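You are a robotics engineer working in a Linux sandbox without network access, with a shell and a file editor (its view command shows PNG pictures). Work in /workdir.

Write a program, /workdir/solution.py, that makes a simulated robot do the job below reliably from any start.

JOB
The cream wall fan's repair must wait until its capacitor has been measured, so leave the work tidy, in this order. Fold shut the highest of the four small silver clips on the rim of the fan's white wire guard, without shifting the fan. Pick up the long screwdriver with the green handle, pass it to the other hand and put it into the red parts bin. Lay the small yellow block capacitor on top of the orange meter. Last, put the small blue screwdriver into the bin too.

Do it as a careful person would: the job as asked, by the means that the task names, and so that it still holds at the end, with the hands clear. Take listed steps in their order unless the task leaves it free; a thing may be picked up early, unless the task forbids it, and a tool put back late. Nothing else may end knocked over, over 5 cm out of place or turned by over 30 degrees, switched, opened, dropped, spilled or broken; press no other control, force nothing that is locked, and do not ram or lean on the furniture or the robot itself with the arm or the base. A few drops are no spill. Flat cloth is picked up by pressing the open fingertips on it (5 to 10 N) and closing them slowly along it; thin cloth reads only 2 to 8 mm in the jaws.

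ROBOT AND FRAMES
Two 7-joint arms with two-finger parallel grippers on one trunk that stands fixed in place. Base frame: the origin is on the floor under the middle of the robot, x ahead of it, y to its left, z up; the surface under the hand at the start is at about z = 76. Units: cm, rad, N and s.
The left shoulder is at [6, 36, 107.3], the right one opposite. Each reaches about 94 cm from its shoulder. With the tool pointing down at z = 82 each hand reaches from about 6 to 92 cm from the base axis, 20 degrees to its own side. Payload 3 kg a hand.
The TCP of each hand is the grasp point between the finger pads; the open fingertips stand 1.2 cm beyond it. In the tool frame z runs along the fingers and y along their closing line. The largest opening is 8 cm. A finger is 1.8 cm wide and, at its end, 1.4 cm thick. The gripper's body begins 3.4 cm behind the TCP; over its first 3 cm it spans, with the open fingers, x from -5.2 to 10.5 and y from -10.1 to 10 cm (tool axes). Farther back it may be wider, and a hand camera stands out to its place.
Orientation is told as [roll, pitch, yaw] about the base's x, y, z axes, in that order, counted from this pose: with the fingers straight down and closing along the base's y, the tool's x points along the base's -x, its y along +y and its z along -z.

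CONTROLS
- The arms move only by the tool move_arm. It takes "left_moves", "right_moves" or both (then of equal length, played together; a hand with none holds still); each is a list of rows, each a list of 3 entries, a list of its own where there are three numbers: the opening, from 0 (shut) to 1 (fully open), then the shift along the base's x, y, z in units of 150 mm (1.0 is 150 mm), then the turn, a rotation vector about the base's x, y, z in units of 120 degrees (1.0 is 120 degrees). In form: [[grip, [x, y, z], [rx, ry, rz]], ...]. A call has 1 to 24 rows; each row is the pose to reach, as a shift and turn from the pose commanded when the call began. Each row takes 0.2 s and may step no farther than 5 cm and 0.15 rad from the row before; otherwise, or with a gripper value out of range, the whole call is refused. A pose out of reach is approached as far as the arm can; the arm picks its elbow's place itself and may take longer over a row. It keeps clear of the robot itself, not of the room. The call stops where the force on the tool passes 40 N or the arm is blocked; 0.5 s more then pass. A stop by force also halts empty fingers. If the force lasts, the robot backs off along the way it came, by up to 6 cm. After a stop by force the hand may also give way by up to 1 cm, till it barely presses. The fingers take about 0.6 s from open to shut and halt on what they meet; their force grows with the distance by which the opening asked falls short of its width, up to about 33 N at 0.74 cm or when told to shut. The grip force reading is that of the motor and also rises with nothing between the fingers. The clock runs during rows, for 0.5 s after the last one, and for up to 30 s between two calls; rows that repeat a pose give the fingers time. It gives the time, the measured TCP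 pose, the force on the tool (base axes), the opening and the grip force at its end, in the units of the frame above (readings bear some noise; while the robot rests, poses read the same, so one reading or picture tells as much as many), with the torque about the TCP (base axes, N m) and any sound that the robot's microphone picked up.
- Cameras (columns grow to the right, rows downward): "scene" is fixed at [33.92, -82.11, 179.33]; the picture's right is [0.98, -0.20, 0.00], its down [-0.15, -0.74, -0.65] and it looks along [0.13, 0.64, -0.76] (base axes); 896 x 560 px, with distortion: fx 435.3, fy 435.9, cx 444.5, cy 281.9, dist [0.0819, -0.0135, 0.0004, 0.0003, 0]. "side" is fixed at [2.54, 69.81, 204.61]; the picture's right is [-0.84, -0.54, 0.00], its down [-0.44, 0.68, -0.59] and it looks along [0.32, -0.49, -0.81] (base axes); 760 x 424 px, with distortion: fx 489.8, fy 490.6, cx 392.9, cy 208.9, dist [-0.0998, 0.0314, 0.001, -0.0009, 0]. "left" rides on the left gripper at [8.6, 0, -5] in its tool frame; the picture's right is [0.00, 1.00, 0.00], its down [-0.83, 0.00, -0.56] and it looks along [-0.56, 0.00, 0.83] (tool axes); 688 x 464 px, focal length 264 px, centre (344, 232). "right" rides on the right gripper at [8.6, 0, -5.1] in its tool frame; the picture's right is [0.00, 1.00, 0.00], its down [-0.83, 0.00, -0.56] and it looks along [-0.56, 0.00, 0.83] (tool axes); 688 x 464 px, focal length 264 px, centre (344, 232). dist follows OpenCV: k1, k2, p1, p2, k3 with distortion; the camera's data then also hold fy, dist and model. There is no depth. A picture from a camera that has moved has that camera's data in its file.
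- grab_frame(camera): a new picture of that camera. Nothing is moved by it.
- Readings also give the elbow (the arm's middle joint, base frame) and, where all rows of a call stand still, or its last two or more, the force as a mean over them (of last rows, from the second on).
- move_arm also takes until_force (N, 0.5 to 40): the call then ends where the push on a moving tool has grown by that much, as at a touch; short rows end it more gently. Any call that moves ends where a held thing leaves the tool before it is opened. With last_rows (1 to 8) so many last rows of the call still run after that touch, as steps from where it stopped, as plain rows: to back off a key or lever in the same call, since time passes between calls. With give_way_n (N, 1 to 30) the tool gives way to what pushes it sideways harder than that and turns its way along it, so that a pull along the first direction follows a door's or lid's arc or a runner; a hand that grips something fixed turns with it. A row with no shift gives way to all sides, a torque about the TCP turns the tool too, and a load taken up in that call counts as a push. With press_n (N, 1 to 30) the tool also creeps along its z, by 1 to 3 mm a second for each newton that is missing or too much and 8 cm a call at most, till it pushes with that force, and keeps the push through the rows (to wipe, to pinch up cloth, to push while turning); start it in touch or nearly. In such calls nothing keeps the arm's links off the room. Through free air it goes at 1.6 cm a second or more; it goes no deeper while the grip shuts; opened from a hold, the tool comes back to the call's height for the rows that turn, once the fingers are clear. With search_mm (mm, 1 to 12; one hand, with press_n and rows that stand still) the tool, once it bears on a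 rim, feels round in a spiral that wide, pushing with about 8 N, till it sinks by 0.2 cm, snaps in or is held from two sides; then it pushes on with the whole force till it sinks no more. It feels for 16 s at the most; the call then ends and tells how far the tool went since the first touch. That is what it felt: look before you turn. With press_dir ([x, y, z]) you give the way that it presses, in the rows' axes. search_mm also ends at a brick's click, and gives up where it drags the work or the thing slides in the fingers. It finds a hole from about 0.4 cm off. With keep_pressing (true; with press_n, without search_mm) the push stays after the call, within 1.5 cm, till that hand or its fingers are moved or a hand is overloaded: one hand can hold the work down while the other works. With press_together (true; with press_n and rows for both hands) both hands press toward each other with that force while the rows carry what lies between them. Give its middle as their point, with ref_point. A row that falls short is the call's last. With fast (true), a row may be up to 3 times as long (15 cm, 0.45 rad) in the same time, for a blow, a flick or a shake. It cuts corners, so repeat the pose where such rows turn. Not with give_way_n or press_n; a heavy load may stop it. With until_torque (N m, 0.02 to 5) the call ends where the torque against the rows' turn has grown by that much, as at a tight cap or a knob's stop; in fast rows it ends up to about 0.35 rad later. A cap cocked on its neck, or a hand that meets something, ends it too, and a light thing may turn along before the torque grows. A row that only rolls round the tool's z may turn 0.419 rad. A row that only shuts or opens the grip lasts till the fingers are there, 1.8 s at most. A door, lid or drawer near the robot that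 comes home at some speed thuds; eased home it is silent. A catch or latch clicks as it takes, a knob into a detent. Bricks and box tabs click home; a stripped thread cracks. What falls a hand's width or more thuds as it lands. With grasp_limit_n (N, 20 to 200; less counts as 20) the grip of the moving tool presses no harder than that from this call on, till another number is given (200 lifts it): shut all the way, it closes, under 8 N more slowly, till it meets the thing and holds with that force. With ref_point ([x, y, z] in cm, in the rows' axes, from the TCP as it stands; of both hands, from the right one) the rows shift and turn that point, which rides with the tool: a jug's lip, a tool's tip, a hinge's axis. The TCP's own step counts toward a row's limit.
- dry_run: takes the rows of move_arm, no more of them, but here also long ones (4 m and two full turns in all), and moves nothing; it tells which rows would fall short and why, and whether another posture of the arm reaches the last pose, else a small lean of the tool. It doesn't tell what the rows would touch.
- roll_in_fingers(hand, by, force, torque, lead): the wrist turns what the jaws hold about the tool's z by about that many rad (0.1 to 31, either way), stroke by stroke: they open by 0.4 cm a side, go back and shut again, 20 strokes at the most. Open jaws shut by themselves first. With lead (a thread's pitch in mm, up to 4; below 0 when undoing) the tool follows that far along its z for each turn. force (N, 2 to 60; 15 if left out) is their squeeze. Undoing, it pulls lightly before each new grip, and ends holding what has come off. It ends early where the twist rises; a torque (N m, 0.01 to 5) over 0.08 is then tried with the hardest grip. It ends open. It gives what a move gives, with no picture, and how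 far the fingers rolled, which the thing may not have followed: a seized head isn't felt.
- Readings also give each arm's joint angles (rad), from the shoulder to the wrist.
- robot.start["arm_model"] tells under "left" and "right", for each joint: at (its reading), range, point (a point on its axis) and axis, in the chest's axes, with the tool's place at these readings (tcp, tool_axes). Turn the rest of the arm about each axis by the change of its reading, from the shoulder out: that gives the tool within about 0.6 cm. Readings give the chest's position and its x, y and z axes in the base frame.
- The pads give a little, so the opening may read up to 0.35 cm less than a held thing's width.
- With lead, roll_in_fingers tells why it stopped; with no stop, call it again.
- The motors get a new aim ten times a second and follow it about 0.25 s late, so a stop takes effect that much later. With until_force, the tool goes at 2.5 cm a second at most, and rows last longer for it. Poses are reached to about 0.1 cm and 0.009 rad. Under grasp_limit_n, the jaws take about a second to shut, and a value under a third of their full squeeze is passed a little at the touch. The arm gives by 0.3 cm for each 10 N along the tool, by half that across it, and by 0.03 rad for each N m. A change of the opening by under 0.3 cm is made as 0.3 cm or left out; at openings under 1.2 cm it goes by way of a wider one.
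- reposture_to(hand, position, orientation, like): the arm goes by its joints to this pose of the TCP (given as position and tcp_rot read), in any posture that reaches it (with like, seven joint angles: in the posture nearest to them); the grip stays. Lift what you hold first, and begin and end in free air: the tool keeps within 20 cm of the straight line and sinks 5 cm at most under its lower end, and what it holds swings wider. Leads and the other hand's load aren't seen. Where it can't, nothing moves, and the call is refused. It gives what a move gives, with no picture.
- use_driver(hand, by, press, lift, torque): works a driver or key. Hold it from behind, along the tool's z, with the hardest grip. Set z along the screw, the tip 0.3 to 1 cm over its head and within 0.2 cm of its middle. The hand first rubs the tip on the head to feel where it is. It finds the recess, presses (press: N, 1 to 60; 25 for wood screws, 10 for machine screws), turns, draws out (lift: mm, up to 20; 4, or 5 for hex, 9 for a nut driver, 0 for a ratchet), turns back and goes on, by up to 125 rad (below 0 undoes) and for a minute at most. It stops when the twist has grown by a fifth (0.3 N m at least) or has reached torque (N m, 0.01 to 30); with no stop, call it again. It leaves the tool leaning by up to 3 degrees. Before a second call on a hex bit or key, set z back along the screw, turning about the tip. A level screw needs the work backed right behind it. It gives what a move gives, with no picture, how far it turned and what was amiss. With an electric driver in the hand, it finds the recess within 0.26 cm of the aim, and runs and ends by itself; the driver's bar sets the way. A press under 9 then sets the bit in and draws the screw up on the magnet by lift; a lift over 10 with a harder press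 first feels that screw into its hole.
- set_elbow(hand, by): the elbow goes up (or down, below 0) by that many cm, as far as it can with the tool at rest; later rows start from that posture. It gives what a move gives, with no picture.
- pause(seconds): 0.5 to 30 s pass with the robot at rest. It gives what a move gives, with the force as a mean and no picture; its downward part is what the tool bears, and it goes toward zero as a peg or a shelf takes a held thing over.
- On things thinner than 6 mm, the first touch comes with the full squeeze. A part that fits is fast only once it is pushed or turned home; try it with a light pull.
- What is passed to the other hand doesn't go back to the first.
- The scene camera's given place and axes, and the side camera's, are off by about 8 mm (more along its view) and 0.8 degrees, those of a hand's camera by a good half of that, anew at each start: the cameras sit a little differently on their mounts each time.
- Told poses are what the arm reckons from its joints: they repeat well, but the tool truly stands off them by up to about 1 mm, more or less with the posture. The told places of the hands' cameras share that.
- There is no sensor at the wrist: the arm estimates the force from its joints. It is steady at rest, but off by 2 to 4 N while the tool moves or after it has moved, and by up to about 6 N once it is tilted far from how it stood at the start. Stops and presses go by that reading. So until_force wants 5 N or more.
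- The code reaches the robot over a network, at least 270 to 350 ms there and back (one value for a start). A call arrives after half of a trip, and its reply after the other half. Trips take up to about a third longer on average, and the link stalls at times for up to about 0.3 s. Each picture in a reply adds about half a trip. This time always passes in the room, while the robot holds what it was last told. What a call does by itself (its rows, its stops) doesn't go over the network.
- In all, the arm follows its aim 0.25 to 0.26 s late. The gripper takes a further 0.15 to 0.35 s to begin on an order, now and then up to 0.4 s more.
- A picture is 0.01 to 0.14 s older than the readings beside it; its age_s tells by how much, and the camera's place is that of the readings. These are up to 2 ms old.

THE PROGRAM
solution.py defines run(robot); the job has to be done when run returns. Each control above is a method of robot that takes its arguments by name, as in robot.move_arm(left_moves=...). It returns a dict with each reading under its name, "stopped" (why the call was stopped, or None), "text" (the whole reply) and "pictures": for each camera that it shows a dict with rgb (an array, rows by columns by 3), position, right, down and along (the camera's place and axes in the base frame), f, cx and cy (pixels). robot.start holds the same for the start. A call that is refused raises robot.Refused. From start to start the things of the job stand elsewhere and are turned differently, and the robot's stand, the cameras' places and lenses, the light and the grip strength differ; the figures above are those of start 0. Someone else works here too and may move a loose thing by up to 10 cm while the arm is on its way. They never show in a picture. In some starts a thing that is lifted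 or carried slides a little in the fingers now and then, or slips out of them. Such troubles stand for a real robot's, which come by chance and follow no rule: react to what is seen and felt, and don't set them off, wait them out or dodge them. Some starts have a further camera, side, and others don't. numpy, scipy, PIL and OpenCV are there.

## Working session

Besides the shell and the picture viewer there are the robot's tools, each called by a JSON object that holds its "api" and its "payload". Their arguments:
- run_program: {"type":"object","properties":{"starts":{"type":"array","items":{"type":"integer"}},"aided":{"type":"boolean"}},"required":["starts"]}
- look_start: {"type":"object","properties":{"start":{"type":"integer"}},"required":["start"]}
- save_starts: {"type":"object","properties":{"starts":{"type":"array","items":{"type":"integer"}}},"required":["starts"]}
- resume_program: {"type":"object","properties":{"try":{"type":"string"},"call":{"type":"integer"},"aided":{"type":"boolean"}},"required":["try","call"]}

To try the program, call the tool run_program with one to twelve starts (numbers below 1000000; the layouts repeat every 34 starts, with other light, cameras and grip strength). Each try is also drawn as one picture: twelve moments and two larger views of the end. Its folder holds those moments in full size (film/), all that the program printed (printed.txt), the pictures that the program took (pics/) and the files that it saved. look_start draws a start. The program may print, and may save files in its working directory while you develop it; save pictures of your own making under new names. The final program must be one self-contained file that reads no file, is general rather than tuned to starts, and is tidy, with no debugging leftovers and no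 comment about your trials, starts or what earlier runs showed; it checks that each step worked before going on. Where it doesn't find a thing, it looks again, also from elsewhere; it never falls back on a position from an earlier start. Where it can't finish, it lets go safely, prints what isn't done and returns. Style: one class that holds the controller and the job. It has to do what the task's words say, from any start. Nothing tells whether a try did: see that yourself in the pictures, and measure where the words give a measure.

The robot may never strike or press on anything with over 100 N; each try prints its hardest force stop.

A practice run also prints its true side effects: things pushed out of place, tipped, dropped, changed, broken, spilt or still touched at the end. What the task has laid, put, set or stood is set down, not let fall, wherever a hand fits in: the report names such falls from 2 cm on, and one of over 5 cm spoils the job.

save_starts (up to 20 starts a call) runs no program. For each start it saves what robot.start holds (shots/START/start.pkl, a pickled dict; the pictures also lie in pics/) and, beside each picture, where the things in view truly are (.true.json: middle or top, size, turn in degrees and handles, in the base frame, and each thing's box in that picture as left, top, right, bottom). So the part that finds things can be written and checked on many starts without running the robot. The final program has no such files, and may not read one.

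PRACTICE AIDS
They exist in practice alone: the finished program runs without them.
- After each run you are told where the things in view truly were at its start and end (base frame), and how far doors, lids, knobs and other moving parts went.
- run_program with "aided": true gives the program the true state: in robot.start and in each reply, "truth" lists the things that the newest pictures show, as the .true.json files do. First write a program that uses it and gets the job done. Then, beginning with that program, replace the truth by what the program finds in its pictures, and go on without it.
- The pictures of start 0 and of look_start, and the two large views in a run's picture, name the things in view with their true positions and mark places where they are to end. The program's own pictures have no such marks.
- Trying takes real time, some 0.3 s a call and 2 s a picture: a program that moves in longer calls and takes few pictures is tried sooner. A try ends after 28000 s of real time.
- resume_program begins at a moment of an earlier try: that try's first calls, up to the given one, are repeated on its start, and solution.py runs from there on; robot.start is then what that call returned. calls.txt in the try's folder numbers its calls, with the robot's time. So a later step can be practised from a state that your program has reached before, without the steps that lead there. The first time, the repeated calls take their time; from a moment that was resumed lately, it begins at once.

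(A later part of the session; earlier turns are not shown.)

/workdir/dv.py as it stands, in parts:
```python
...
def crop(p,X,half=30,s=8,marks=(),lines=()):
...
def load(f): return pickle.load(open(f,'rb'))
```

```bash
cd /workdir && cat src/cam.py src/vis.py
```

```text
    # ---- the hand cameras

    def snap(self, hand):
        """Take a picture. Its clear pixels are those beside the fingers, whose grey gives the camera's tint."""
        picture = self.robot.grab_frame(camera=hand)["pictures"][hand]
        axes = np.column_stack([picture[key] for key in ("right", "down", "along")])
        view = SimpleNamespace(hand=hand, rgb=cv2.GaussianBlur(np.float32(picture["rgb"]), (0, 0), 0.7),
                               origin=np.array(picture["position"]), axes=Rotation.from_matrix(axes).as_matrix(),
                               focal=picture["f"], centre=np.array([picture["cx"], picture["cy"]]))
        p, rot = self.pose(hand)
        fingers = finger_hulls(self.state[hand + "_grip_width"]) @ rot.T + p
        view.clear = draw(view.rgb.shape[:2], self.project(view, fingers)) == 0
        greys = view.rgb[~view.clear]
        greys = greys[(greys.min(1) > 0.65 * greys.max(1)) & (greys.min(1) > 60) & (greys.max(1) < 245)]
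        if len(greys) > 200:
            self.tints[hand].append(np.median(greys / greys[:, 1:2], axis=0))
        return view

    def camera(self, view):
        """Where the camera truly was and how it was turned."""
        shift, twist = self.mount[view.hand].reshape(2, 3)
        return view.origin + view.axes @ shift, view.axes @ cv2.Rodrigues(twist)[0]

    def project(self, view, points):
        origin, axes = self.camera(view)
        local = (points - origin) @ axes
        return view.centre + view.focal * local[..., :2] / np.maximum(local[..., 2:], 0.5)

    def cast(self, view, pixels, height):
        """The points at a height that some pixels show."""
        origin, axes = self.camera(view)
        rays = (pixels - view.centre) / view.focal @ axes[:, :2].T + axes[:, 2]
        return origin + rays * (height - origin[2]) / np.minimum(rays[..., 2:], -0.01)

    def sample(self, view, image, points):
        """An image's values where points show in it, and zero outside of it."""
        pixels = np.float32(self.project(view, points))
        return cv2.remap(np.float32(image), pixels[..., 0], pixels[..., 1], cv2.INTER_LINEAR)

    def match_grain(self, views, middle, reach):
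        """Pairs of pixels that show the same spot of the bench, as (view, view, pixel, pixel)."""
        cell, half = 0.08, 14
        ticks = np.arange(-22, 22, cell)
        grid = middle + ticks[:, None] * X + ticks[:, None, None] * Y
        flats, seen = [], []
        for view in views:
            flat = self.sample(view, np.log(view.rgb.sum(2) + 10), grid)
            flats.append(cv2.GaussianBlur(flat, (0, 0), 0.7) - cv2.GaussianBlur(flat, (0, 0), 6))
            seen.append(cv2.erode(np.uint8(self.sample(view, view.clear, grid)), np.ones((41, 41)), borderValue=0))
        pairs = []
        for a, b in combinations(range(len(views)), 2):
            corners = cv2.goodFeaturesToTrack(flats[a], 150, 0.001, half, mask=seen[a] & seen[b], blockSize=7)
            for u, v in [] if corners is None else corners[:, 0]:
                fits = cv2.matchTemplate(cv2.getRectSubPix(flats[b], (2 * (half + reach) + 1,) * 2, (u, v)),
                                         cv2.getRectSubPix(flats[a], (2 * half + 1,) * 2, (u, v)),
                                         cv2.TM_CCOEFF_NORMED)
                _, best, _, (i, j) = cv2.minMaxLoc(fits)
                if best > 0.75 and 0 < min(i, j) and max(i, j) < 2 * reach:
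                    low, high = fits[[j, j - 1], [i - 1, i]], fits[[j, j + 1], [i + 1, i]]
                    shift = np.array([i, j]) - reach + (low - high) / (2 * (low + high - 2 * best) - 1e-9)
                    spot = grid[int(v), int(u)]
                    pairs.append([a, b, *self.project(views[a], spot),
                                  *self.project(views[b], spot + cell * np.append(shift, 0))])
        return np.reshape(pairs, (-1, 6))

    def pad_corners(self, views):
        """The corners where the dark pads meet the pale fingers: their places in the last view, and their pixels."""
        view, (p, rot) = views[-1], self.pose(views[-1].hand)
        shade = np.log(np.mean([each.rgb for each in views], (0, 3)) + 15)
        edges = np.linspace(0.15, 1, 10)[:, None, None] * [(0, 0, 1.3), (0, -0.75, -0.85)]
        paler = np.array([(0, 0.04, 0), (0, 0.03, -0.026)])
        shifts = np.array([(0, y, z) for y, z in product(np.arange(-1.6, 1.6, 0.025), repeat=2)])
        corners, pixels = [], []
        for side in (-1, 1):
            corner, axes = PAD_CORNER + self.state[view.hand + "_grip_width"] / 2 * Y, (rot * (1, side, 1)).T
            pale, dark = [self.sample(view, shade, (corner + shifts[:, None] + line.reshape(-1, 3)) @ axes + p)
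                          for line in (edges + paler, edges - paler)]
            contrast = np.maximum((pale - dark).reshape(len(shifts), -1, 2).mean(1), 0).prod(1)
            corners.append(corner @ axes + p)
            pixels.append(self.project(view, corners[-1] + shifts[contrast.argmax()] @ axes))
        return np.array(corners), np.array(pixels)

    def calibrate(self, hand, views, middle):
        """Find how the camera sits on the hand, from the bench's grain and the fingers."""
        def mismatch(mount):
            self.mount[hand] = mount
            gaps = np.zeros((len(pairs), 3))
            for (index, view), (end, sign) in product(enumerate(views), enumerate((1, -1))):
                rows = pairs[:, end] == index
                gaps[rows] += sign * self.cast(view, pairs[rows, 2 + 2 * end:4 + 2 * end], BENCH)
            pads = np.tile(0.04 * (self.project(views[-1], corners) - pixels).ravel(), 40)
            return np.concatenate([gaps[:, :2].ravel(), pads, mount * [0.03, 0.03, 0.03, 2, 2, 2]])

        for reach in (18, 5):
            pairs = self.match_grain(views, middle, reach)
            corners, pixels = self.pad_corners(views)
            self.mount[hand] = least_squares(mismatch, self.mount[hand], loss="cauchy", f_scale=0.06).x

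    # ---- finding things in pictures

    def tinge(self, name, views):
        """Give each view weights from -1 to 1: how surely each pixel has a thing's colour."""
        for view in views:
            rgb = np.float32(view.rgb / np.median(self.tints[view.hand], axis=0)) + 6
            top = rgb.max(2)
            weights = np.clip(np.min(COLOURS[name](*(rgb / top[..., None]).transpose(2, 0, 1), top), 0), -1, 1)
            glare = view.rgb.min(2) > 225
            view.weights = np.where(glare, np.maximum(weights, 0), weights) * view.clear

    def cover(self, views, hulls):
        """The sum of the weights that some bodies would cover."""
        total = 0.0
        for view in views:
            canvas = draw(view.clear.shape, self.project(view, hulls))
            u, v, width, height = cv2.boundingRect(canvas)
            total += np.sum(canvas[v:v + height, u:u + width] * view.weights[v:v + height, u:u + width]) / 255
        return total

    def likeness(self, view, hulls):
        """From 0 to 1: how well a view shows the colour on some bodies and not round them, if it shows them."""
        pixels = self.project(view, hulls)
        canvas = draw(view.clear.shape, pixels)
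        whole = cv2.contourArea(cv2.convexHull(np.float32(pixels.reshape(-1, 2))))
        inside = (canvas > 127) & view.clear
        around = halo(canvas, 0.12 * np.sqrt(inside.sum())) & view.clear
        if inside.sum() < 30 or around.sum() < 30:
            return 0.0
        contrast = (view.weights[inside] > 0).mean() - (view.weights[around] > 0).mean()
        return max(0.0, contrast) * min(1.0, inside.sum() / min(0.5 * whole, 6000))

    def shaft_shows(self, name, view, place):
        """From 0 to 1: how clearly a thin line runs where a screwdriver's shaft would be."""
        along = np.linspace(HANDLES[name][-1][0] + 0.8, SOLIDS[name][1] - 0.5, 12)
        lines = along[:, None] * X + np.arange(-0.9, 1, 0.15)[:, None, None] * Y + SOLIDS[name][5] / 2 * UP
        shades = self.sample(view, np.log(view.rgb[..., 2] + 15), placed(place, lines))
        left, right = shades[5:8] - shades[1:4], shades[5:8] - shades[9:12]
        ridge = np.minimum(np.abs(left), np.abs(right)) * (left * right > 0) * shades.all(0)
        return np.tanh(5 * ridge).mean(1).max()

    def guesses(self, name, views):
        """The places where a thing's outline, as seen from above, best fits its colour in the views."""
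        hulls = coloured_hulls(name)
        size = np.abs(hulls[..., :2]).max()
        cell = np.clip(size / 25, 0.2, 0.8)
        grid = np.arange(10, 130, cell)[:, None] * X + np.arange(-90, 110, cell)[:, None, None] * Y
        level = (BENCH + np.median(hulls[..., 2])) * UP
        evidence = sum(self.sample(view, np.maximum(view.weights, 0), grid + level) for view in views)
        half, yaws, fits = int(1.5 * size / cell) + 2, range(0, 360, 12), []
        for yaw in yaws:
            stamp = draw((2 * half + 1,) * 2, (hulls @ turn(UP, yaw).T)[..., :2] / cell + half)
            band = halo(stamp, 0.2 * np.sqrt(np.count_nonzero(stamp)))
            fits.append(cv2.filter2D(evidence, -1, stamp / stamp.sum() - band / band.sum()))
        best, turns, found = np.max(fits, 0), np.argmax(fits, 0), []
        least = max(0.15, 0.3 * best.max())
        while len(found) < 4 and best.max() > least:
            row, column = np.unravel_index(best.argmax(), best.shape)
            found.append(np.array([*grid[row, column, :2], BENCH, yaws[turns[row, column]]]))
            cv2.circle(best, (int(column), int(row)), int(size / cell), 0, -1)
        return found

    def fit(self, name, views, guess):
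        """The place near a guess where a thing best covers its colour, and how well it shows there."""
        hulls = coloured_hulls(name)
        size = np.abs(hulls[..., :2]).max()

        def place_of(values):
            return np.insert(values, 2, guess[2])

        shows = np.array([self.likeness(view, placed(guess, hulls)) for view in views])
        best = [views[k] for k in np.argsort(-shows)[:5] if shows[k] >= 0.6 * shows.max()]
        values = guess[[0, 1, 3]]
        for step in (0.3 + 0.08 * size, 0.4):
            values = descend(lambda v: -self.cover(best, placed(place_of(v), hulls)), values,
                             (step, step, np.degrees(step / size)))
        place = place_of(values)
        shows = [self.likeness(view, placed(place, hulls))
                 + (0.15 * self.shaft_shows(name, view, place) - 0.08 if name in HANDLES else 0) for view in best]
        return place, np.mean(shows) + 0.03 * (len(best) - 1)

    def locate(self, name, views):
        """Where some views show a thing, or None. Places far out in the pictures count for less."""
        self.tinge(name, views)
        last, middle = self.places.get(name), coloured_hulls(name).mean((0, 1)) * (1, 1, 0)

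        def fits_round(guess):
            spot = placed(guess, middle)
            spot[2] = BENCH + (FLOORS[self.support(spot)] if name in GOALS else 0)
            yaws = guess[3] + np.array(LOOKALIKE_TURNS.get(name, [0]))
            return [self.fit(name, views, np.append(spot - turn(UP, yaw) @ middle, yaw)) for yaw in yaws]

        fits = [] if last is None else fits_round(last)
        if not any(score > 0.8 and self.apart(name, place, last) < 3 for place, score in fits):
            fits += [fit for guess in self.guesses(name, views) for fit in fits_round(guess)]
        centre = np.mean([self.cast(view, view.centre, BENCH) for view in views], axis=0)
        doubt = 0.01 / np.sqrt(len(views))
        merits = [score * (score > 0.45) - doubt * np.linalg.norm(place[:3] - centre) for place, score in fits]
        return fits[np.argmax(merits)][0] if max(merits, default=0) > 0.25 else None

    def update(self, name, views):
        """Take a thing's place from some views. Tells whether they show it."""
        place = self.locate(name, views)
        if place is not None:
            self.places[name] = place
        return place is not None

    def middle(self, name):
        """The point under the middle of a thing's coloured parts."""
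        return placed(self.places[name], coloured_hulls(name).mean((0, 1)) * (1, 1, 0))

    def outline(self, name):
        return placed(self.places[name], box_points(SOLIDS[name], 1.5))

    def near_corner(self):
        """The least x and y to which the things reach. The bench may end just beyond them."""
        return np.vstack([self.outline(name) for name in self.places if name in SOLIDS]).min(0)[:2]

    def support(self, point):
        """What a thing at a point would lie on."""
        for name in ("bin", "meter"):
            if name in self.places:
                local = (point - self.places[name][:3]) @ turn(UP, self.places[name][3])
                if (np.abs(local[:2]) < SOLIDS[name][1:4:2]).all():
                    return name
        return "bench"

    @staticmethod
    def apart(name, place, other):
        """How far a thing's coloured parts move from one place to another."""
        hulls = coloured_hulls(name)
        return np.abs(placed(place, hulls) - placed(other, hulls))[..., :2].max()

    def fit_rim(self, views, place):
        """The fan's exact place, from both edges of its guard's rim, and how clearly these show."""
        spokes = np.array([turn(FAN_AXIS, angle) @ CLIP_RADIAL for angle in np.linspace(-100, 100, 120)])
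        rim = RIM_CENTRE + RIM_RADIUS * spokes
        probes = []
        for view in views:
            rays = rim - (self.camera(view)[0] - place[:3]) @ turn(UP, place[3])
            rays /= np.linalg.norm(rays, axis=1, keepdims=True)
            across = np.cross(rays, np.cross(FAN_AXIS, spokes))
            across /= np.linalg.norm(across, axis=1, keepdims=True)
            in_front = np.sum(rays * spokes, axis=1) < np.where(rays @ FAN_AXIS > -0.15, -0.3, 1)
            probes.append((view, np.log(view.rgb[..., 2] + 15) * view.clear, in_front,
                           np.vstack([rim + offset * across - CLIP_HINGE for offset in (-0.34, -0.1, 0.34, 0.1)])))

        def clarity(poses):
            total = np.zeros(len(poses))
            turns = Rotation.from_rotvec(np.outer(poses[:, 3], UP), degrees=True).as_matrix()
            for view, shade, in_front, points in probes:
                shades = self.sample(view, shade, points @ turns.transpose(0, 2, 1) + poses[:, None, :3])
                shades = shades.reshape(len(poses), 2, 2, -1)
                steps = np.tanh(3 * (shades[:, :, 1] - shades[:, :, 0])) * (shades > 2.7).all(2) * in_front
                edges = steps.reshape(len(poses), 2, -1, 6).mean(3)
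                total += (np.abs(edges.sum(1)) + edges.sum(1) / 2 + np.abs(edges).min(1)).mean(1) / len(views)
            return total

        shifts = [(x, y, 0, 0) for x, y in product(np.arange(-4.5, 4.6, 0.3), repeat=2)]
        grids = [np.append(placed(place, CLIP_HINGE), place[3] + spin) + shifts for spin in range(-8, 9, 2)]
        starts = [grid[clarity(grid).argmax()] for grid in grids]
        ends = np.array([descend(lambda pose: -clarity(pose[None])[0], start, (0.2, 0.2, 0, 1)) for start in starts])
        best = ends[clarity(ends).argmax()]
        return np.append(placed(best, -CLIP_HINGE), best[3]), clarity(best[None])[0]

    def check_load(self, hand, *other_cameras):
        """See how a load lies in the fingers, where it can slide and swivel. Tells whether it lies as before."""
        load, (p, rot) = self.held[hand], self.pose(hand)
        views = [self.snap(camera) for camera in (hand, *other_cameras)]
        views[0].clear[:] = True
        self.tinge(load.name, views)
        hulls = coloured_hulls(load.name) @ load.axes.T + load.origin
        area = 1 + sum(np.count_nonzero(draw(view.clear.shape, self.project(view, hulls @ rot.T + p)))
                       for view in views)

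        def cost(change):
            swivel, slide = turn(Y, change[1]), change * (1, 0, 1)
            unlikely = 0.01 * np.linalg.norm(change * (1, 0.1, 1)) + 0.02 * (slide @ swivel @ load.axes[:, 2]) ** 2
            return unlikely - self.cover(views, (hulls @ swivel.T + slide) @ rot.T + p) / area

        change = min((descend(cost, angle * Y, (0.5, 6, 0.5)) for angle in range(-60, 61, 20)), key=cost)
        load.axes = turn(Y, change[1]) @ load.axes
        load.origin = turn(Y, change[1]) @ load.origin + change * (1, 0, 1)
        return np.linalg.norm(change * (1, 0.1, 1)) < 0.6
```

```bash
cd /workdir && python3 - <<'E'
import json,glob,numpy as np
D=[]
for d in sorted(glob.glob('shots/*'),key=lambda s:int(s.split('/')[1])):
    n=int(d.split('/')[1])
    if n>=34: continue
    T={}
    for f in glob.glob(d+'/**/*.true.json',recursive=True):
        j=json.load(open(f))
        L=j if isinstance(j,list) else next(v for v in j.values() if isinstance(v,list))
        for t in L: T[t['name']]=t
    try:
        b=np.array(T['odds bin']['centre']);u=np.array(T['small blue screwdriver']['centre'])
        D.append((n,round(float(np.linalg.norm((b-u)[:2]))),b[:2].round().tolist(),u[:2].round().tolist()))
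    except KeyError as e: print(n,'missing',e)
for d in D: print(d)
E
```

```text
(0, 32, [36.0, -24.0], [47.0, -54.0])
(1, 31, [44.0, -10.0], [34.0, -40.0])
(2, 22, [39.0, -18.0], [47.0, -38.0])
(3, 21, [39.0, -17.0], [44.0, -37.0])
(4, 17, [30.0, -20.0], [47.0, -20.0])
(5, 23, [43.0, -18.0], [37.0, -40.0])
(6, 32, [43.0, -8.0], [37.0, -39.0])
(7, 27, [32.0, -18.0], [38.0, -45.0])
(8, 32, [46.0, -2.0], [40.0, -33.0])
(9, 20, [37.0, -32.0], [54.0, -22.0])
(10, 21, [32.0, -22.0], [49.0, -34.0])
(11, 34, [34.0, -2.0], [44.0, -35.0])
(12, 24, [39.0, -14.0], [44.0, -38.0])
(13, 28, [45.0, -13.0], [36.0, -40.0])
(14, 22, [44.0, -17.0], [33.0, -36.0])
(15, 14, [43.0, -21.0], [30.0, -25.0])
(16, 23, [30.0, -0.0], [42.0, -19.0])
(17, 26, [33.0, -16.0], [44.0, -39.0])
(18, 23, [35.0, -20.0], [33.0, -43.0])
(19, 20, [37.0, -15.0], [36.0, -35.0])
(20, 37, [39.0, -4.0], [40.0, -40.0])
(21, 26, [40.0, -23.0], [33.0, -48.0])
(22, 26, [43.0, -18.0], [32.0, -41.0])
(23, 25, [40.0, -8.0], [48.0, -32.0])
(24, 26, [36.0, -14.0], [30.0, -40.0])
(25, 25, [40.0, -18.0], [38.0, -42.0])
(26, 27, [36.0, -12.0], [41.0, -39.0])
(27, 23, [34.0, -21.0], [46.0, -40.0])
(28, 27, [50.0, -8.0], [40.0, -34.0])
(29, 22, [54.0, -18.0], [46.0, -38.0])
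(30, 24, [34.0, -16.0], [43.0, -38.0])
(31, 27, [32.0, -14.0], [43.0, -38.0])
(32, 21, [30.0, -18.0], [32.0, -39.0])
(33, 24, [46.0, -6.0], [40.0, -28.0])
```

{"api": "run_program", "payload": {"starts": [228,229,230,231,232,233,234,235,236,237,238,239], "aided": false}}

```text
start 228: the program ran to its end; ended at 461 s after 180 calls; force stops 0; side effects: none; picture: runs/050_start228/film.png
truly, at the start (base frame, cm): upper loop-side guard clip middle [78.3, 37.6, 106.0], turned to 80.0 degrees (shut 0.0, open 80.0); green screwdriver middle [83.2, -15.3, 77.4], turned 11.0 degrees; odds bin middle [36.5, -14.4, 82.2], turned -24.0 degrees; old capacitor middle [26.4, 20.6, 76.9], turned 130.0 degrees; capacitor meter middle [42.7, 31.3, 78.3], turned 49.0 degrees; small blue screwdriver middle [29.7, -40.0, 76.8], turned 171.0 degrees; meter test key middle [48.1, 26.6, 79.8], slid to -0.0 (shut 0.0, open 0.2); black wire loop middle [93.4, -4.4, 90.3]; red motor lead middle [75.5, 25.3, 83.2]
truly, at the end (base frame, cm): upper loop-side guard clip middle [79.2, 37.9, 106.3], turned to 0.1 degrees (shut 0.0, open 80.0); green screwdriver middle [36.0, -15.0, 77.6], turned -115.0 degrees; odds bin middle [36.5, -14.4, 82.2], turned -24.0 degrees; old capacitor middle [42.2, 31.3, 80.5], turned -132.0 degrees; capacitor meter middle [42.7, 31.3, 78.3], turned 49.0 degrees; small blue screwdriver middle [33.7, -15.6, 77.8], turned -19.0 degrees
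truly, parts that move: upper loop-side guard clip turns from 0 (shut) to 80 (open) degrees: 80 at the start, 0.1 to 80 on the way, 0.1 at the end; meter test key slides from 0 (shut) to 2 (open) mm: -0 at the start, -0 to -0 on the way, -0 at the end; pliers handle turns from 0 (shut) to 32 (open) degrees: 0.2 at the start, 0.2 to 0.2 on the way, 0.2 at the end; fan head turns from 0 (shut) to 35 (open) degrees: 0.1 at the start, 0.1 to 0.1 on the way, 0.1 at the end; fan rotor turns from 0 (shut) to 360 (open) degrees: -0 at the start, -0.1 to -0 on the way, -0.1 at the end; fan tilt joint turns from 0 (shut) to 25 (open) degrees: -0 at the start, -0 to -0 on the way, -0 at the end; meter needle turns from 0 (shut) to 90 (open) degrees: 0 at the start, 0 to 0 on the way, 0 at the end; upper neck-side guard clip turns from 0 (shut) to 80 (open) degrees: 80 at the start, 80 to 80 on the way, 80 at the end
Trying to pass the green screwdriver over and put it in the bin: the green left the right hand.
Trying to pass the green screwdriver over and put it in the bin: the green left the right hand.
All done.

start 229: the program ran to its end; ended at 428 s after 157 calls; force stops 0; side effects: none; picture: runs/050_start229/film.png
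truly, at the start (base frame, cm): upper loop-side guard clip middle [83.3, 32.6, 106.0], turned to 80.0 degrees (shut 0.0, open 80.0); green screwdriver middle [88.2, -20.3, 77.4], turned 11.0 degrees; odds bin middle [40.4, -17.8, 82.2], turned -23.0 degrees; old capacitor middle [50.3, 4.7, 76.9], turned -69.0 degrees; capacitor meter middle [52.8, 41.5, 78.3], turned -84.0 degrees; small blue screwdriver middle [37.7, -42.3, 76.8], turned -160.0 degrees
truly, at the end (base frame, cm): upper loop-side guard clip middle [84.2, 32.9, 106.3], turned to 0.1 degrees (shut 0.0, open 80.0); green screwdriver middle [40.1, -18.5, 77.6], turned -114.0 degrees; odds bin middle [40.4, -17.8, 82.2], turned -23.0 degrees; old capacitor middle [53.0, 41.5, 80.5], turned 96.0 degrees; capacitor meter middle [52.8, 41.5, 78.3], turned -84.0 degrees; small blue screwdriver middle [37.5, -19.5, 77.8], turned -17.0 degrees
truly, parts that move: upper loop-side guard clip turns from 0 (shut) to 80 (open) degrees: 80 at the start, 0.1 to 80 on the way, 0.1 at the end; pliers handle turns from 0 (shut) to 32 (open) degrees: 0.2 at the start, 0.2 to 0.2 on the way, 0.2 at the end; meter test key slides from 0 (shut) to 2 (open) mm: -0 at the start, -0 to -0 on the way, -0 at the end; fan head turns from 0 (shut) to 35 (open) degrees: 0.1 at the start, 0.1 to 0.1 on the way, 0.1 at the end; fan rotor turns from 0 (shut) to 360 (open) degrees: -0 at the start, -0.1 to -0 on the way, -0.1 at the end; fan tilt joint turns from 0 (shut) to 25 (open) degrees: -0 at the start, -0 to -0 on the way, -0 at the end; meter needle turns from 0 (shut) to 90 (open) degrees: 0 at the start, 0 to 0 on the way, 0 at the end; upper neck-side guard clip turns from 0 (shut) to 80 (open) degrees: 80 at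 the start, 80 to 80 on the way, 80 at the end
All done.

start 230: the program ran to its end; ended at 407 s after 147 calls; force stops 0; side effects: none; picture: runs/050_start230/film.png
truly, at the start (base frame, cm): upper loop-side guard clip middle [78.3, 32.6, 106.0], turned to 80.0 degrees (shut 0.0, open 80.0); green screwdriver middle [83.2, -20.3, 77.4], turned 11.0 degrees; odds bin middle [36.1, -12.4, 82.2], turned -78.0 degrees; old capacitor middle [48.9, 16.2, 76.9], turned 96.0 degrees; capacitor meter middle [35.6, 20.3, 78.3], turned 42.0 degrees; small blue screwdriver middle [41.4, -38.7, 76.8], turned -8.0 degrees
truly, at the end (base frame, cm): upper loop-side guard clip middle [79.2, 32.9, 106.3], turned to 0.1 degrees (shut 0.0, open 80.0); green screwdriver middle [35.5, -12.5, 77.6], turned -168.0 degrees; odds bin middle [36.1, -12.4, 82.2], turned -78.0 degrees; old capacitor middle [35.3, 20.4, 80.5], turned -136.0 degrees; capacitor meter middle [35.6, 20.3, 78.3], turned 42.0 degrees; small blue screwdriver middle [34.3, -14.8, 77.8], turned 98.0 degrees
truly, parts that move: upper loop-side guard clip turns from 0 (shut) to 80 (open) degrees: 80 at the start, 0.1 to 80 on the way, 0.1 at the end; fan head turns from 0 (shut) to 35 (open) degrees: 0.1 at the start, 0.1 to 0.1 on the way, 0.1 at the end; pliers handle turns from 0 (shut) to 32 (open) degrees: 0.2 at the start, 0.2 to 0.2 on the way, 0.2 at the end; meter test key slides from 0 (shut) to 2 (open) mm: -0 at the start, -0 to -0 on the way, -0 at the end; fan rotor turns from 0 (shut) to 360 (open) degrees: -0 at the start, -0 to -0 on the way, -0 at the end; fan tilt joint turns from 0 (shut) to 25 (open) degrees: -0 at the start, -0 to -0 on the way, -0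 at the end; meter needle turns from 0 (shut) to 90 (open) degrees: 0 at the start, 0 to 0 on the way, 0 at the end; upper neck-side guard clip turns from 0 (shut) to 80 (open) degrees: 80 at the start, 80 to 80 on the way, 80 at the end
All done.

start 231: the program ran to its end; ended at 453 s after 166 calls; force stops 0; side effects: none; picture: runs/050_start231/film.png
truly, at the start (base frame, cm): upper loop-side guard clip middle [78.3, 32.6, 106.0], turned to 80.0 degrees (shut 0.0, open 80.0); green screwdriver middle [83.2, -20.3, 77.4], turned 11.0 degrees; odds bin middle [33.5, -20.8, 82.2], turned 122.0 degrees; old capacitor middle [36.7, -1.6, 76.9], turned -108.0 degrees; capacitor meter middle [33.1, 22.6, 78.3], turned -32.0 degrees; small blue screwdriver middle [46.4, -40.4, 76.8], turned 59.0 degrees
truly, at the end (base frame, cm): upper loop-side guard clip middle [79.2, 32.9, 106.3], turned to 0.1 degrees (shut 0.0, open 80.0); green screwdriver middle [34.3, -20.2, 77.6], turned 33.0 degrees; odds bin middle [33.5, -20.8, 82.2], turned 122.0 degrees; old capacitor middle [33.6, 22.7, 80.5], turned -33.0 degrees; capacitor meter middle [33.1, 22.6, 78.3], turned -32.0 degrees; small blue screwdriver middle [34.6, -17.9, 77.8], turned -65.0 degrees
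truly, parts that move: upper loop-side guard clip turns from 0 (shut) to 80 (open) degrees: 80 at the start, 0.1 to 80 on the way, 0.1 at the end; meter needle turns from 0 (shut) to 90 (open) degrees: 0 at the start, 0 to 0 on the way, 0 at the end; fan head turns from 0 (shut) to 35 (open) degrees: 0.1 at the start, 0.1 to 0.1 on the way, 0.1 at the end; pliers handle turns from 0 (shut) to 32 (open) degrees: 0.2 at the start, 0.2 to 0.2 on the way, 0.2 at the end; meter test key slides from 0 (shut) to 2 (open) mm: -0 at the start, -0 to -0 on the way, -0 at the end; fan rotor turns from 0 (shut) to 360 (open) degrees: -0 at the start, -0.1 to -0 on the way, -0.1 at the end; fan tilt joint turns from 0 (shut) to 25 (open) degrees: -0 at the start, -0 to -0 on the way, -0 at the end; upper neck-side guard clip turns from 0 (shut) to 80 (open) degrees: 80 at the start, 80 to 80 on the way, 80 at the end
Trying to lay the capacitor on the meter: the capacitor is not where it was seen.
All done.

start 232: the program ran to its end; ended at 422 s after 155 calls; force stops 0; side effects: none; picture: runs/050_start232/film.png
truly, at the start (base frame, cm): upper loop-side guard clip middle [88.3, 42.6, 106.0], turned to 80.0 degrees (shut 0.0, open 80.0); green screwdriver middle [93.2, -10.3, 77.4], turned 11.0 degrees; odds bin middle [50.2, -8.5, 82.2], turned 166.0 degrees; old capacitor middle [53.1, 11.6, 76.9], turned -70.0 degrees; capacitor meter middle [51.0, 43.5, 78.3], turned -120.0 degrees; small blue screwdriver middle [39.7, -33.7, 76.8], turned 70.0 degrees
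truly, at the end (base frame, cm): green screwdriver middle [51.0, -7.5, 77.6], turned -106.0 degrees; odds bin middle [50.2, -8.6, 82.2], turned 166.0 degrees; old capacitor middle [51.2, 43.1, 80.5], turned -119.0 degrees; capacitor meter middle [51.0, 43.5, 78.3], turned -120.0 degrees; small blue screwdriver middle [48.9, -5.5, 78.2], turned -20.0 degrees
truly, parts that move: upper loop-side guard clip turns from 0 (shut) to 80 (open) degrees: 80 at the start, 0.1 to 80 on the way, 0.1 at the end; meter test key slides from 0 (shut) to 2 (open) mm: -0 at the start, -0 to -0 on the way, -0 at the end; fan head turns from 0 (shut) to 35 (open) degrees: 0.1 at the start, 0.1 to 0.1 on the way, 0.1 at the end; meter needle turns from 0 (shut) to 90 (open) degrees: 0 at the start, 0 to 0 on the way, 0 at the end; fan rotor turns from 0 (shut) to 360 (open) degrees: -0 at the start, -0.1 to -0 on the way, -0.1 at the end; fan tilt joint turns from 0 (shut) to 25 (open) degrees: -0 at the start, -0 to -0 on the way, -0 at the end; upper neck-side guard clip turns from 0 (shut) to 80 (open) degrees: 80 at the start, 80 to 80 on the way, 80 at the end; lower loop-side guard clip turns from 0 (shut) to 80 (open) degrees: 80 at the start, 80 to 80 on the way, 80 at the end
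Trying to pass the green screwdriver over and put it in the bin: the green left the left hand.
Trying to lay the capacitor on the meter: the capacitor is not where it was seen.
All done.

start 233: the program ran to its end; ended at 387 s after 145 calls; force stops 0; side effects: none; picture: runs/050_start233/film.png
truly, at the start (base frame, cm): upper loop-side guard clip middle [93.3, 37.7, 106.0], turned to 80.0 degrees (shut 0.0, open 80.0); green screwdriver middle [98.2, -15.2, 77.4], turned 11.0 degrees; odds bin middle [54.1, -17.5, 82.2], turned -91.0 degrees; old capacitor middle [48.1, 9.6, 76.9], turned 81.0 degrees; capacitor meter middle [47.6, 27.5, 78.3], turned -16.0 degrees; small blue screwdriver middle [46.6, -37.8, 76.8], turned 98.0 degrees; meter test key middle [45.6, 20.6, 79.8], slid to -0.0 (shut 0.0, open 0.2)
truly, at the end (base frame, cm): upper loop-side guard clip middle [94.2, 37.9, 106.3], turned to 0.1 degrees (shut 0.0, open 80.0); green screwdriver middle [53.7, -17.7, 77.6], turned 179.0 degrees; odds bin middle [54.1, -17.5, 82.2], turned -91.0 degrees; old capacitor middle [47.2, 27.9, 80.5], turned 163.0 degrees; capacitor meter middle [47.6, 27.5, 78.3], turned -16.0 degrees; small blue screwdriver middle [51.9, -19.4, 77.8], turned 81.0 degrees
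truly, parts that move: upper loop-side guard clip turns from 0 (shut) to 80 (open) degrees: 80 at the start, 0.1 to 80 on the way, 0.1 at the end; meter test key slides from 0 (shut) to 2 (open) mm: -0 at the start, -0 to -0 on the way, -0 at the end; fan head turns from 0 (shut) to 35 (open) degrees: 0.1 at the start, 0.1 to 0.1 on the way, 0.1 at the end; meter needle turns from 0 (shut) to 90 (open) degrees: 0 at the start, 0 to 0 on the way, 0 at the end; fan rotor turns from 0 (shut) to 360 (open) degrees: -0 at the start, -0.1 to -0 on the way, -0.1 at the end; fan tilt joint turns from 0 (shut) to 25 (open) degrees: -0 at the start, -0 to -0 on the way, -0 at the end; upper neck-side guard clip turns from 0 (shut) to 80 (open) degrees: 80 at the start, 80 to 80 on the way, 80 at the end; fan speed knob turns from 0 (shut) to 135 (open) degrees: 0 at the start, 0 to 0 on the way, 0 at the end
All done.

start 234: the program ran to its end; ended at 393 s after 144 calls; force stops 0; side effects: none; picture: runs/050_start234/film.png
truly, at the start (base frame, cm): upper loop-side guard clip middle [78.3, 27.6, 106.0], turned to 80.0 degrees (shut 0.0, open 80.0); green screwdriver middle [83.2, -25.3, 77.4], turned 11.0 degrees; odds bin middle [33.8, -15.7, 82.2], turned 17.0 degrees; old capacitor middle [41.8, 1.7, 76.9], turned 152.0 degrees; capacitor meter middle [37.7, 20.0, 78.3], turned -143.0 degrees; small blue screwdriver middle [42.7, -38.0, 76.8], turned -69.0 degrees
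truly, at the end (base frame, cm): upper loop-side guard clip middle [79.3, 27.9, 106.3], turned to 0.1 degrees (shut 0.0, open 80.0); green screwdriver middle [34.2, -16.1, 77.6], turned -72.0 degrees; odds bin middle [33.9, -16.0, 82.2], turned 17.0 degrees; old capacitor middle [37.9, 19.7, 80.5], turned 36.0 degrees; capacitor meter middle [37.7, 20.0, 78.3], turned -143.0 degrees; small blue screwdriver middle [33.4, -18.6, 77.8], turned 22.0 degrees
truly, parts that move: upper loop-side guard clip turns from 0 (shut) to 80 (open) degrees: 80 at the start, 0.1 to 80 on the way, 0.1 at the end; fan head turns from 0 (shut) to 35 (open) degrees: 0.1 at the start, 0.1 to 0.1 on the way, 0.1 at the end; pliers handle turns from 0 (shut) to 32 (open) degrees: 0.2 at the start, 0.2 to 0.2 on the way, 0.2 at the end; meter test key slides from 0 (shut) to 2 (open) mm: -0 at the start, -0 to -0 on the way, -0 at the end; fan rotor turns from 0 (shut) to 360 (open) degrees: -0 at the start, -0.1 to -0 on the way, -0.1 at the end; fan tilt joint turns from 0 (shut) to 25 (open) degrees: -0 at the start, -0 to -0 on the way, -0 at the end; upper neck-side guard clip turns from 0 (shut) to 80 (open) degrees: 80 at the start, 80 to 80 on the way, 80 at the end; lower loop-side guard clip turns from 0 (shut) to 80 (open) degrees: 80 at the start, 80 to 80 on the way, 80 at the end
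Trying to pass the green screwdriver over and put it in the bin: the green left the left hand.
All done.

start 235: the program ran to its end; ended at 421 s after 159 calls; force stops 0; side effects: none; picture: runs/050_start235/film.png
truly, at the start (base frame, cm): upper loop-side guard clip middle [73.3, 37.6, 106.0], turned to 80.0 degrees (shut 0.0, open 80.0); green screwdriver middle [78.2, -15.3, 77.4], turned 11.0 degrees; odds bin middle [32.4, -13.5, 82.2], turned 3.0 degrees; old capacitor middle [42.0, 19.6, 76.9], turned -125.0 degrees; capacitor meter middle [27.8, 42.9, 78.3], turned 177.0 degrees; small blue screwdriver middle [43.4, -37.9, 76.8], turned 56.0 degrees
truly, at the end (base frame, cm): upper loop-side guard clip middle [74.3, 37.9, 106.3], turned to 0.1 degrees (shut 0.0, open 80.0); green screwdriver middle [32.4, -14.2, 77.6], turned -89.0 degrees; odds bin middle [32.4, -13.5, 82.2], turned 3.0 degrees; old capacitor middle [27.6, 42.5, 80.5], turned 177.0 degrees; capacitor meter middle [27.8, 42.9, 78.3], turned 177.0 degrees; small blue screwdriver middle [30.6, -16.2, 77.8], turned 9.0 degrees
truly, parts that move: upper loop-side guard clip turns from 0 (shut) to 80 (open) degrees: 80 at the start, 0.1 to 80 on the way, 0.1 at the end; fan head turns from 0 (shut) to 35 (open) degrees: 0.1 at the start, 0.1 to 0.1 on the way, 0.1 at the end; pliers handle turns from 0 (shut) to 32 (open) degrees: 0.2 at the start, 0.2 to 0.2 on the way, 0.2 at the end; meter needle turns from 0 (shut) to 90 (open) degrees: 0 at the start, 0 to 0 on the way, 0 at the end; fan rotor turns from 0 (shut) to 360 (open) degrees: -0 at the start, -0.1 to -0 on the way, -0.1 at the end; fan tilt joint turns from 0 (shut) to 25 (open)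 degrees: -0 at the start, -0 to -0 on the way, -0 at the end; lower loop-side guard clip turns from 0 (shut) to 80 (open) degrees: 80 at the start, 80 to 80 on the way, 80 at the end; meter test key slides from 0 (shut) to 2 (open) mm: -0 at the start, -0 to -0 on the way, -0 at the end
All done.

start 236: the program ran to its end; ended at 421 s after 156 calls; force stops 0; side effects: none; picture: runs/050_start236/film.png
truly, at the start (base frame, cm): upper loop-side guard clip middle [73.3, 27.6, 106.0], turned to 80.0 degrees (shut 0.0, open 80.0); green screwdriver middle [78.2, -25.3, 77.4], turned 11.0 degrees; odds bin middle [30.0, -17.8, 82.2], turned 73.0 degrees; old capacitor middle [35.0, -0.6, 76.9], turned 89.0 degrees; capacitor meter middle [39.9, 39.3, 78.3], turned 102.0 degrees; small blue screwdriver middle [31.6, -39.1, 76.8], turned 134.0 degrees
truly, at the end (base frame, cm): green screwdriver middle [29.4, -17.8, 77.6], turned 164.0 degrees; odds bin middle [30.0, -17.8, 82.2], turned 73.0 degrees; old capacitor middle [39.6, 38.9, 80.5], turned -79.0 degrees; capacitor meter middle [39.9, 39.3, 78.3], turned 102.0 degrees; small blue screwdriver middle [31.4, -20.6, 78.3], turned 79.0 degrees
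truly, parts that move: upper loop-side guard clip turns from 0 (shut) to 80 (open) degrees: 80 at the start, 0.1 to 80 on the way, 0.1 at the end; fan head turns from 0 (shut) to 35 (open) degrees: 0.1 at the start, 0.1 to 0.1 on the way, 0.1 at the end; fan rotor turns from 0 (shut) to 360 (open) degrees: -0 at the start, -0.1 to -0 on the way, -0.1 at the end; fan tilt joint turns from 0 (shut) to 25 (open) degrees: -0 at the start, -0 to -0 on the way, -0 at the end; pliers handle turns from 0 (shut) to 32 (open) degrees: 0.2 at the start, 0.2 to 0.2 on the way, 0.2 at the end; meter test key slides from 0 (shut) to 2 (open) mm: -0 at the start, -0 to -0 on the way, -0 at the end; meter needle turns from 0 (shut) to 90 (open) degrees: 0 at the start, 0 to 0 on the way, 0 at the end; upper neck-side guard clip turns from 0 (shut) to 80 (open) degrees: 80 at the start, 80 to 80 on the way, 80 at the end
All done.

start 237: the program ran to its end; ended at 439 s after 154 calls; force stops 0; side effects: none; picture: runs/050_start237/film.png
truly, at the start (base frame, cm): upper loop-side guard clip middle [93.3, 37.7, 106.0], turned to 80.0 degrees (shut 0.0, open 80.0); green screwdriver middle [98.2, -15.2, 77.4], turned 11.0 degrees; odds bin middle [46.5, -5.9, 82.2], turned 166.0 degrees; old capacitor middle [52.4, 16.3, 76.9], turned -114.0 degrees; capacitor meter middle [63.7, 27.0, 78.3], turned -166.0 degrees; small blue screwdriver middle [39.5, -28.4, 76.8], turned 90.0 degrees; meter test key middle [61.9, 34.0, 79.8], slid to -0.0 (shut 0.0, open 0.2)
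truly, at the end (base frame, cm): upper loop-side guard clip middle [94.2, 37.9, 106.3], turned to 0.1 degrees (shut 0.0, open 80.0); green screwdriver middle [43.6, -3.6, 77.6], turned -117.0 degrees; odds bin middle [46.4, -6.1, 82.2], turned 166.0 degrees; old capacitor middle [64.0, 26.6, 80.5], turned 14.0 degrees; capacitor meter middle [63.7, 27.0, 78.3], turned -166.0 degrees; small blue screwdriver middle [44.1, -2.5, 80.0], turned -10.0 degrees
truly, parts that move: upper loop-side guard clip turns from 0 (shut) to 80 (open) degrees: 80 at the start, 0.1 to 80 on the way, 0.1 at the end; meter test key slides from 0 (shut) to 2 (open) mm: -0 at the start, -0 to -0 on the way, -0 at the end; fan head turns from 0 (shut) to 35 (open) degrees: 0.1 at the start, 0.1 to 0.1 on the way, 0.1 at the end; meter needle turns from 0 (shut) to 90 (open) degrees: 0 at the start, 0 to 0 on the way, 0 at the end; fan rotor turns from 0 (shut) to 360 (open) degrees: -0 at the start, -0.1 to -0 on the way, -0.1 at the end; fan tilt joint turns from 0 (shut) to 25 (open) degrees: -0 at the start, -0 to -0 on the way, -0 at the end; upper neck-side guard clip turns from 0 (shut) to 80 (open) degrees: 80 at the start, 80 to 80 on the way, 80 at the end; lower neck-side guard clip turns from 0 (shut) to 80 (open) degrees: 80 at the start, 80 to 80 on the way, 80 at the end
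Trying to pass the green screwdriver over and put it in the bin: the green left the left hand.
Trying to put the blue screwdriver in the bin: the blue was not seen at the bin.
All done.

start 238: the program ran to its end; ended at 465 s after 165 calls; force stops 0; side effects: none; picture: runs/050_start238/film.png
truly, at the start (base frame, cm): upper loop-side guard clip middle [78.3, 22.6, 106.0], turned to 80.0 degrees (shut 0.0, open 80.0); green screwdriver middle [83.2, -30.3, 77.4], turned 11.0 degrees; odds bin middle [35.5, -23.6, 82.2], turned -90.0 degrees; old capacitor middle [45.2, 2.3, 76.9], turned 146.0 degrees; capacitor meter middle [30.5, 23.3, 78.3], turned -54.0 degrees; small blue screwdriver middle [47.1, -53.8, 76.8], turned 56.0 degrees
truly, at the end (base frame, cm): upper loop-side guard clip middle [79.3, 22.9, 106.3], turned to 0.1 degrees (shut 0.0, open 80.0); green screwdriver middle [36.1, -28.9, 77.4], turned -177.0 degrees; odds bin middle [35.2, -23.6, 82.2], turned -89.0 degrees; old capacitor middle [30.7, 23.6, 80.5], turned 125.0 degrees; capacitor meter middle [30.5, 23.3, 78.3], turned -54.0 degrees; small blue screwdriver middle [32.9, -25.1, 77.4], turned 88.0 degrees
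truly, parts that move: upper loop-side guard clip turns from 0 (shut) to 80 (open) degrees: 80 at the start, 0.1 to 80 on the way, 0.1 at the end; fan head turns from 0 (shut) to 35 (open) degrees: 0.1 at the start, 0.1 to 0.1 on the way, 0.1 at the end; meter test key slides from 0 (shut) to 2 (open) mm: -0 at the start, -0 to -0 on the way, -0 at the end; meter needle turns from 0 (shut) to 90 (open) degrees: 0 at the start, 0 to 0 on the way, 0 at the end; fan rotor turns from 0 (shut) to 360 (open) degrees: -0 at the start, -0 to -0 on the way, -0 at the end; fan tilt joint turns from 0 (shut) to 25 (open) degrees: -0 at the start, -0 to -0 on the way, -0 at the end; upper neck-side guard clip turns from 0 (shut) to 80 (open) degrees: 80 at the start, 80 to 80 on the way, 80 at the end; fan speed knob turns from 0 (shut) to 135 (open) degrees: 0 at the start, 0 to 0 on the way, 0 at the end
Trying to pass the green screwdriver over and put it in the bin: the green left the left hand.
Trying to lay the capacitor on the meter: the capacitor is not where it was seen.
All done.

start 239: the program ran to its end; ended at 411 s after 148 calls; force stops 0; side effects: none; picture: runs/050_start239/film.png
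truly, at the start (base frame, cm): upper loop-side guard clip middle [83.3, 37.6, 106.0], turned to 80.0 degrees (shut 0.0, open 80.0); green screwdriver middle [88.2, -15.3, 77.4], turned 11.0 degrees; odds bin middle [43.9, -10.3, 82.2], turned -17.0 degrees; old capacitor middle [50.3, 12.4, 76.9], turned -33.0 degrees; capacitor meter middle [40.2, 25.3, 78.3], turned -53.0 degrees; small blue screwdriver middle [34.2, -39.7, 76.8], turned -24.0 degrees
truly, at the end (base frame, cm): upper loop-side guard clip middle [84.2, 37.9, 106.3], turned to 0.1 degrees (shut 0.0, open 80.0); green screwdriver middle [43.9, -10.7, 77.6], turned -107.0 degrees; odds bin middle [43.9, -10.3, 82.2], turned -17.0 degrees; old capacitor middle [40.3, 25.8, 80.5], turned 127.0 degrees; capacitor meter middle [40.2, 25.3, 78.3], turned -53.0 degrees; small blue screwdriver middle [41.9, -12.2, 77.8], turned -8.0 degrees
truly, parts that move: upper loop-side guard clip turns from 0 (shut) to 80 (open) degrees: 80 at the start, 0.1 to 80 on the way, 0.1 at the end; pliers handle turns from 0 (shut) to 32 (open) degrees: 0.2 at the start, 0.2 to 0.2 on the way, 0.2 at the end; meter test key slides from 0 (shut) to 2 (open) mm: -0 at the start, -0 to -0 on the way, -0 at the end; fan head turns from 0 (shut) to 35 (open) degrees: 0.1 at the start, 0.1 to 0.1 on the way, 0.1 at the end; fan rotor turns from 0 (shut) to 360 (open) degrees: -0 at the start, -0.1 to -0 on the way, -0.1 at the end; fan tilt joint turns from 0 (shut) to 25 (open) degrees: -0 at the start, -0 to -0 on the way, -0 at the end; meter needle turns from 0 (shut) to 90 (open) degrees: 0 at the start, 0 to 0 on the way, 0 at the end; upper neck-side guard clip turns from 0 (shut) to 80 (open) degrees: 80 at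 the start, 80 to 80 on the way, 80 at the end
All done.
```

```bash
cd /workdir && ls runs/050_start238; head -5 runs/050_start238/calls.txt | cut -c1-250; for s in 228 232 234 237 238; do echo "== $s"; grep -n -i -E "left the|leaves|thud|slip|held" runs/050_start$s/calls.txt | cut -c1-250 | head; done
```

```text
calls.txt
film
film.png
pics
printed.txt
solution.py
1 0.5 s grab_frame
2 1.1 s grab_frame
3 4.7 s reposture_to
4 6.6 s reposture_to
5 6.9 s grab_frame
== 228
== 232
== 234
== 237
== 238
```

View /workdir/runs/050_start238/film.png

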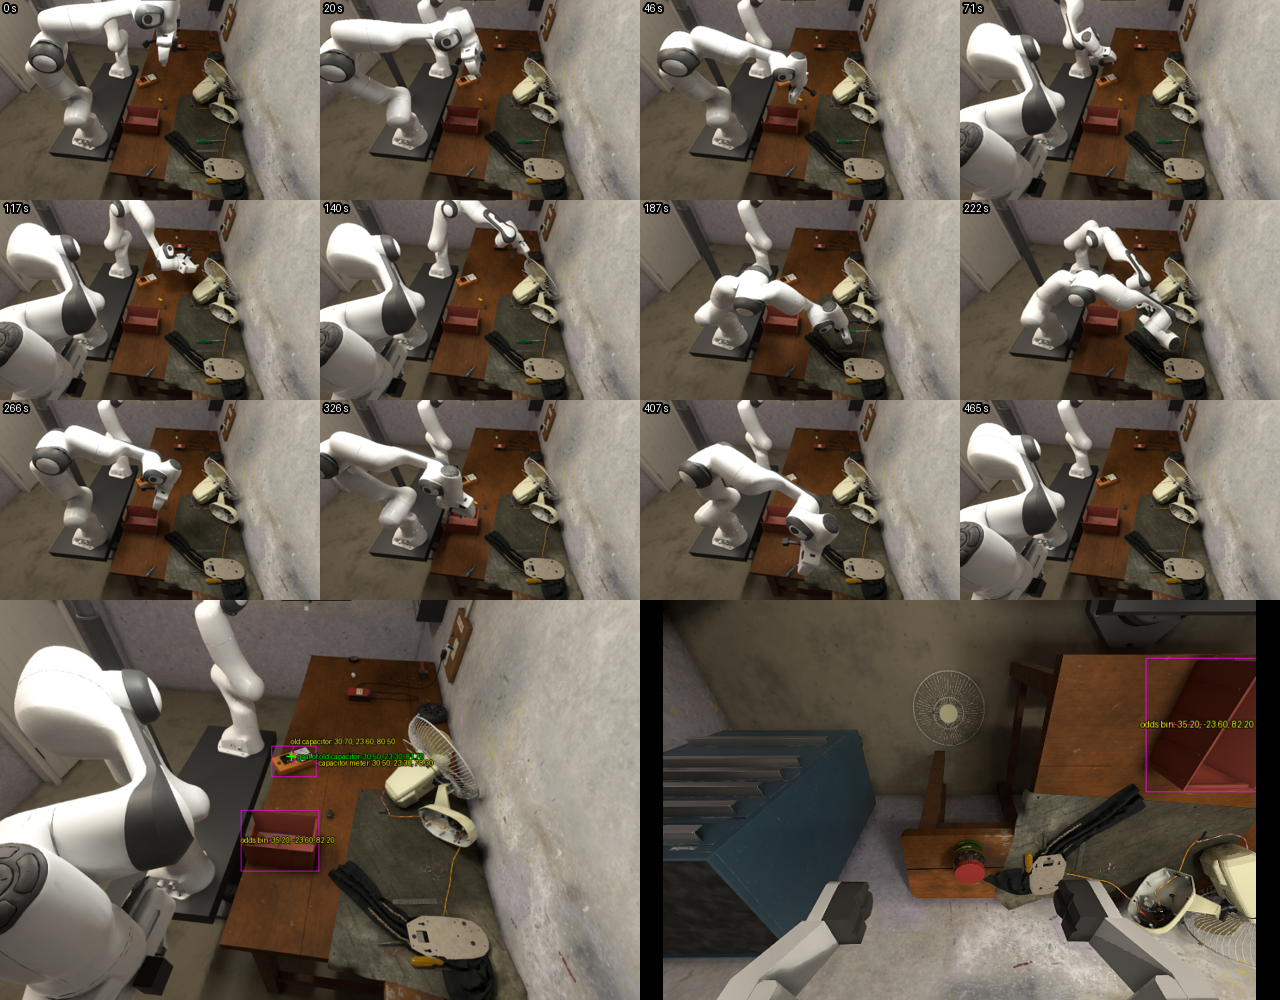

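```bash
cd /workdir && for s in 232 234 237 238 239; do echo "== $s"; awk '$2>195 && $2<300 {printf "%s:%s%s ", $1, int($2), substr($4,1,1)}' runs/050_start$s/calls.txt; echo; done; ls runs/050_start238/pics | head -8; python3 - <<'E'
import glob
from PIL import Image
ims=[]
for s in (232,234,237,238):
    fs=sorted(f for f in glob.glob(f'runs/050_start{s}/pics/*') if f.endswith(('.png','.jpg')))
    print(s,len(fs),fs[-1])
    ims.append(Image.open(fs[-1]).convert('RGB').crop((174,62,514,402)))
W=Image.new('RGB',(340*4,340))
for i,im in enumerate(ims): W.paste(im,(340*i,0))
W.save('v/ends50.png')
E
```

```text
== 232
66:195m 67:196m 68:199r 69:201r 70:204m 71:204g 72:205g 73:210m 74:212m 75:214m 76:215m 77:216m 78:221r 79:224m 80:230m 81:233m 82:235r 83:238r 84:243r 85:245m 86:245g 87:248r 88:248g 89:252r 90:256r 91:258m 92:259g 93:263r 94:263g 95:279r 96:280g 97:281m 98:286m 99:289m 100:289g 101:291m 102:291g 
== 234
65:195m 66:198m 67:199m 68:202r 69:205r 70:207m 71:207g 72:207g 73:213m 74:215m 75:216m 76:218m 77:219m 78:224r 79:227m 80:232m 81:234m 82:235m 83:239r 84:242r 85:246r 86:248m 87:248g 88:251r 89:251g 90:256r 91:261r 92:262m 93:263g 94:267r 95:271r 96:273r 97:273g 98:287r 99:288g 100:290m 101:294m 102:297m 103:297g 
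== 237
64:195m 65:201m 66:207m 67:210m 68:211m 69:214r 70:216r 71:219m 72:219g 73:220g 74:225m 75:227m 76:229m 77:230m 78:232m 79:237r 80:240m 81:246m 82:248m 83:250m 84:250g 85:251g 86:254m 87:257r 88:260r 89:265r 90:267m 91:267g 92:271r 93:271g 94:274r 95:277r 96:282r 97:285m 98:286g 99:289r 100:289g 
== 238
66:198m 67:201m 68:202m 69:205r 70:208r 71:210m 72:210g 73:211g 74:216m 75:218m 76:220m 77:221m 78:223m 79:228r 80:231m 81:237m 82:242m 83:243m 84:244g 85:245g 86:249m 87:252r 88:256r 89:260r 90:262m 91:262g 92:266r 93:266g 94:272r 95:277r 96:279m 97:279g 98:283r 99:287r 100:290r 101:290g 
== 239
65:198m 66:201m 67:202m 68:205r 69:208r 70:210m 71:210g 72:211g 73:216m 74:218m 75:220m 76:221m 77:223m 78:228r 79:231m 80:237m 81:239m 82:241m 83:241g 84:242g 85:248m 86:251m 87:252m 88:253m 89:255m 90:257m 91:259m 92:262r 93:264m 94:265g 95:270r 96:270g 97:274r 98:275g 99:288r 100:288g 101:290m 102:295m 103:298m 104:298g 
000_left.json
000_left.png
000_right.json
000_right.png
000_scene.json
000_scene.png
000_side.json
000_side.png
232 50 runs/050_start232/pics/185_right.png
234 45 runs/050_start234/pics/173_right.png
237 49 runs/050_start237/pics/185_right.png
238 52 runs/050_start238/pics/199_right.png
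```

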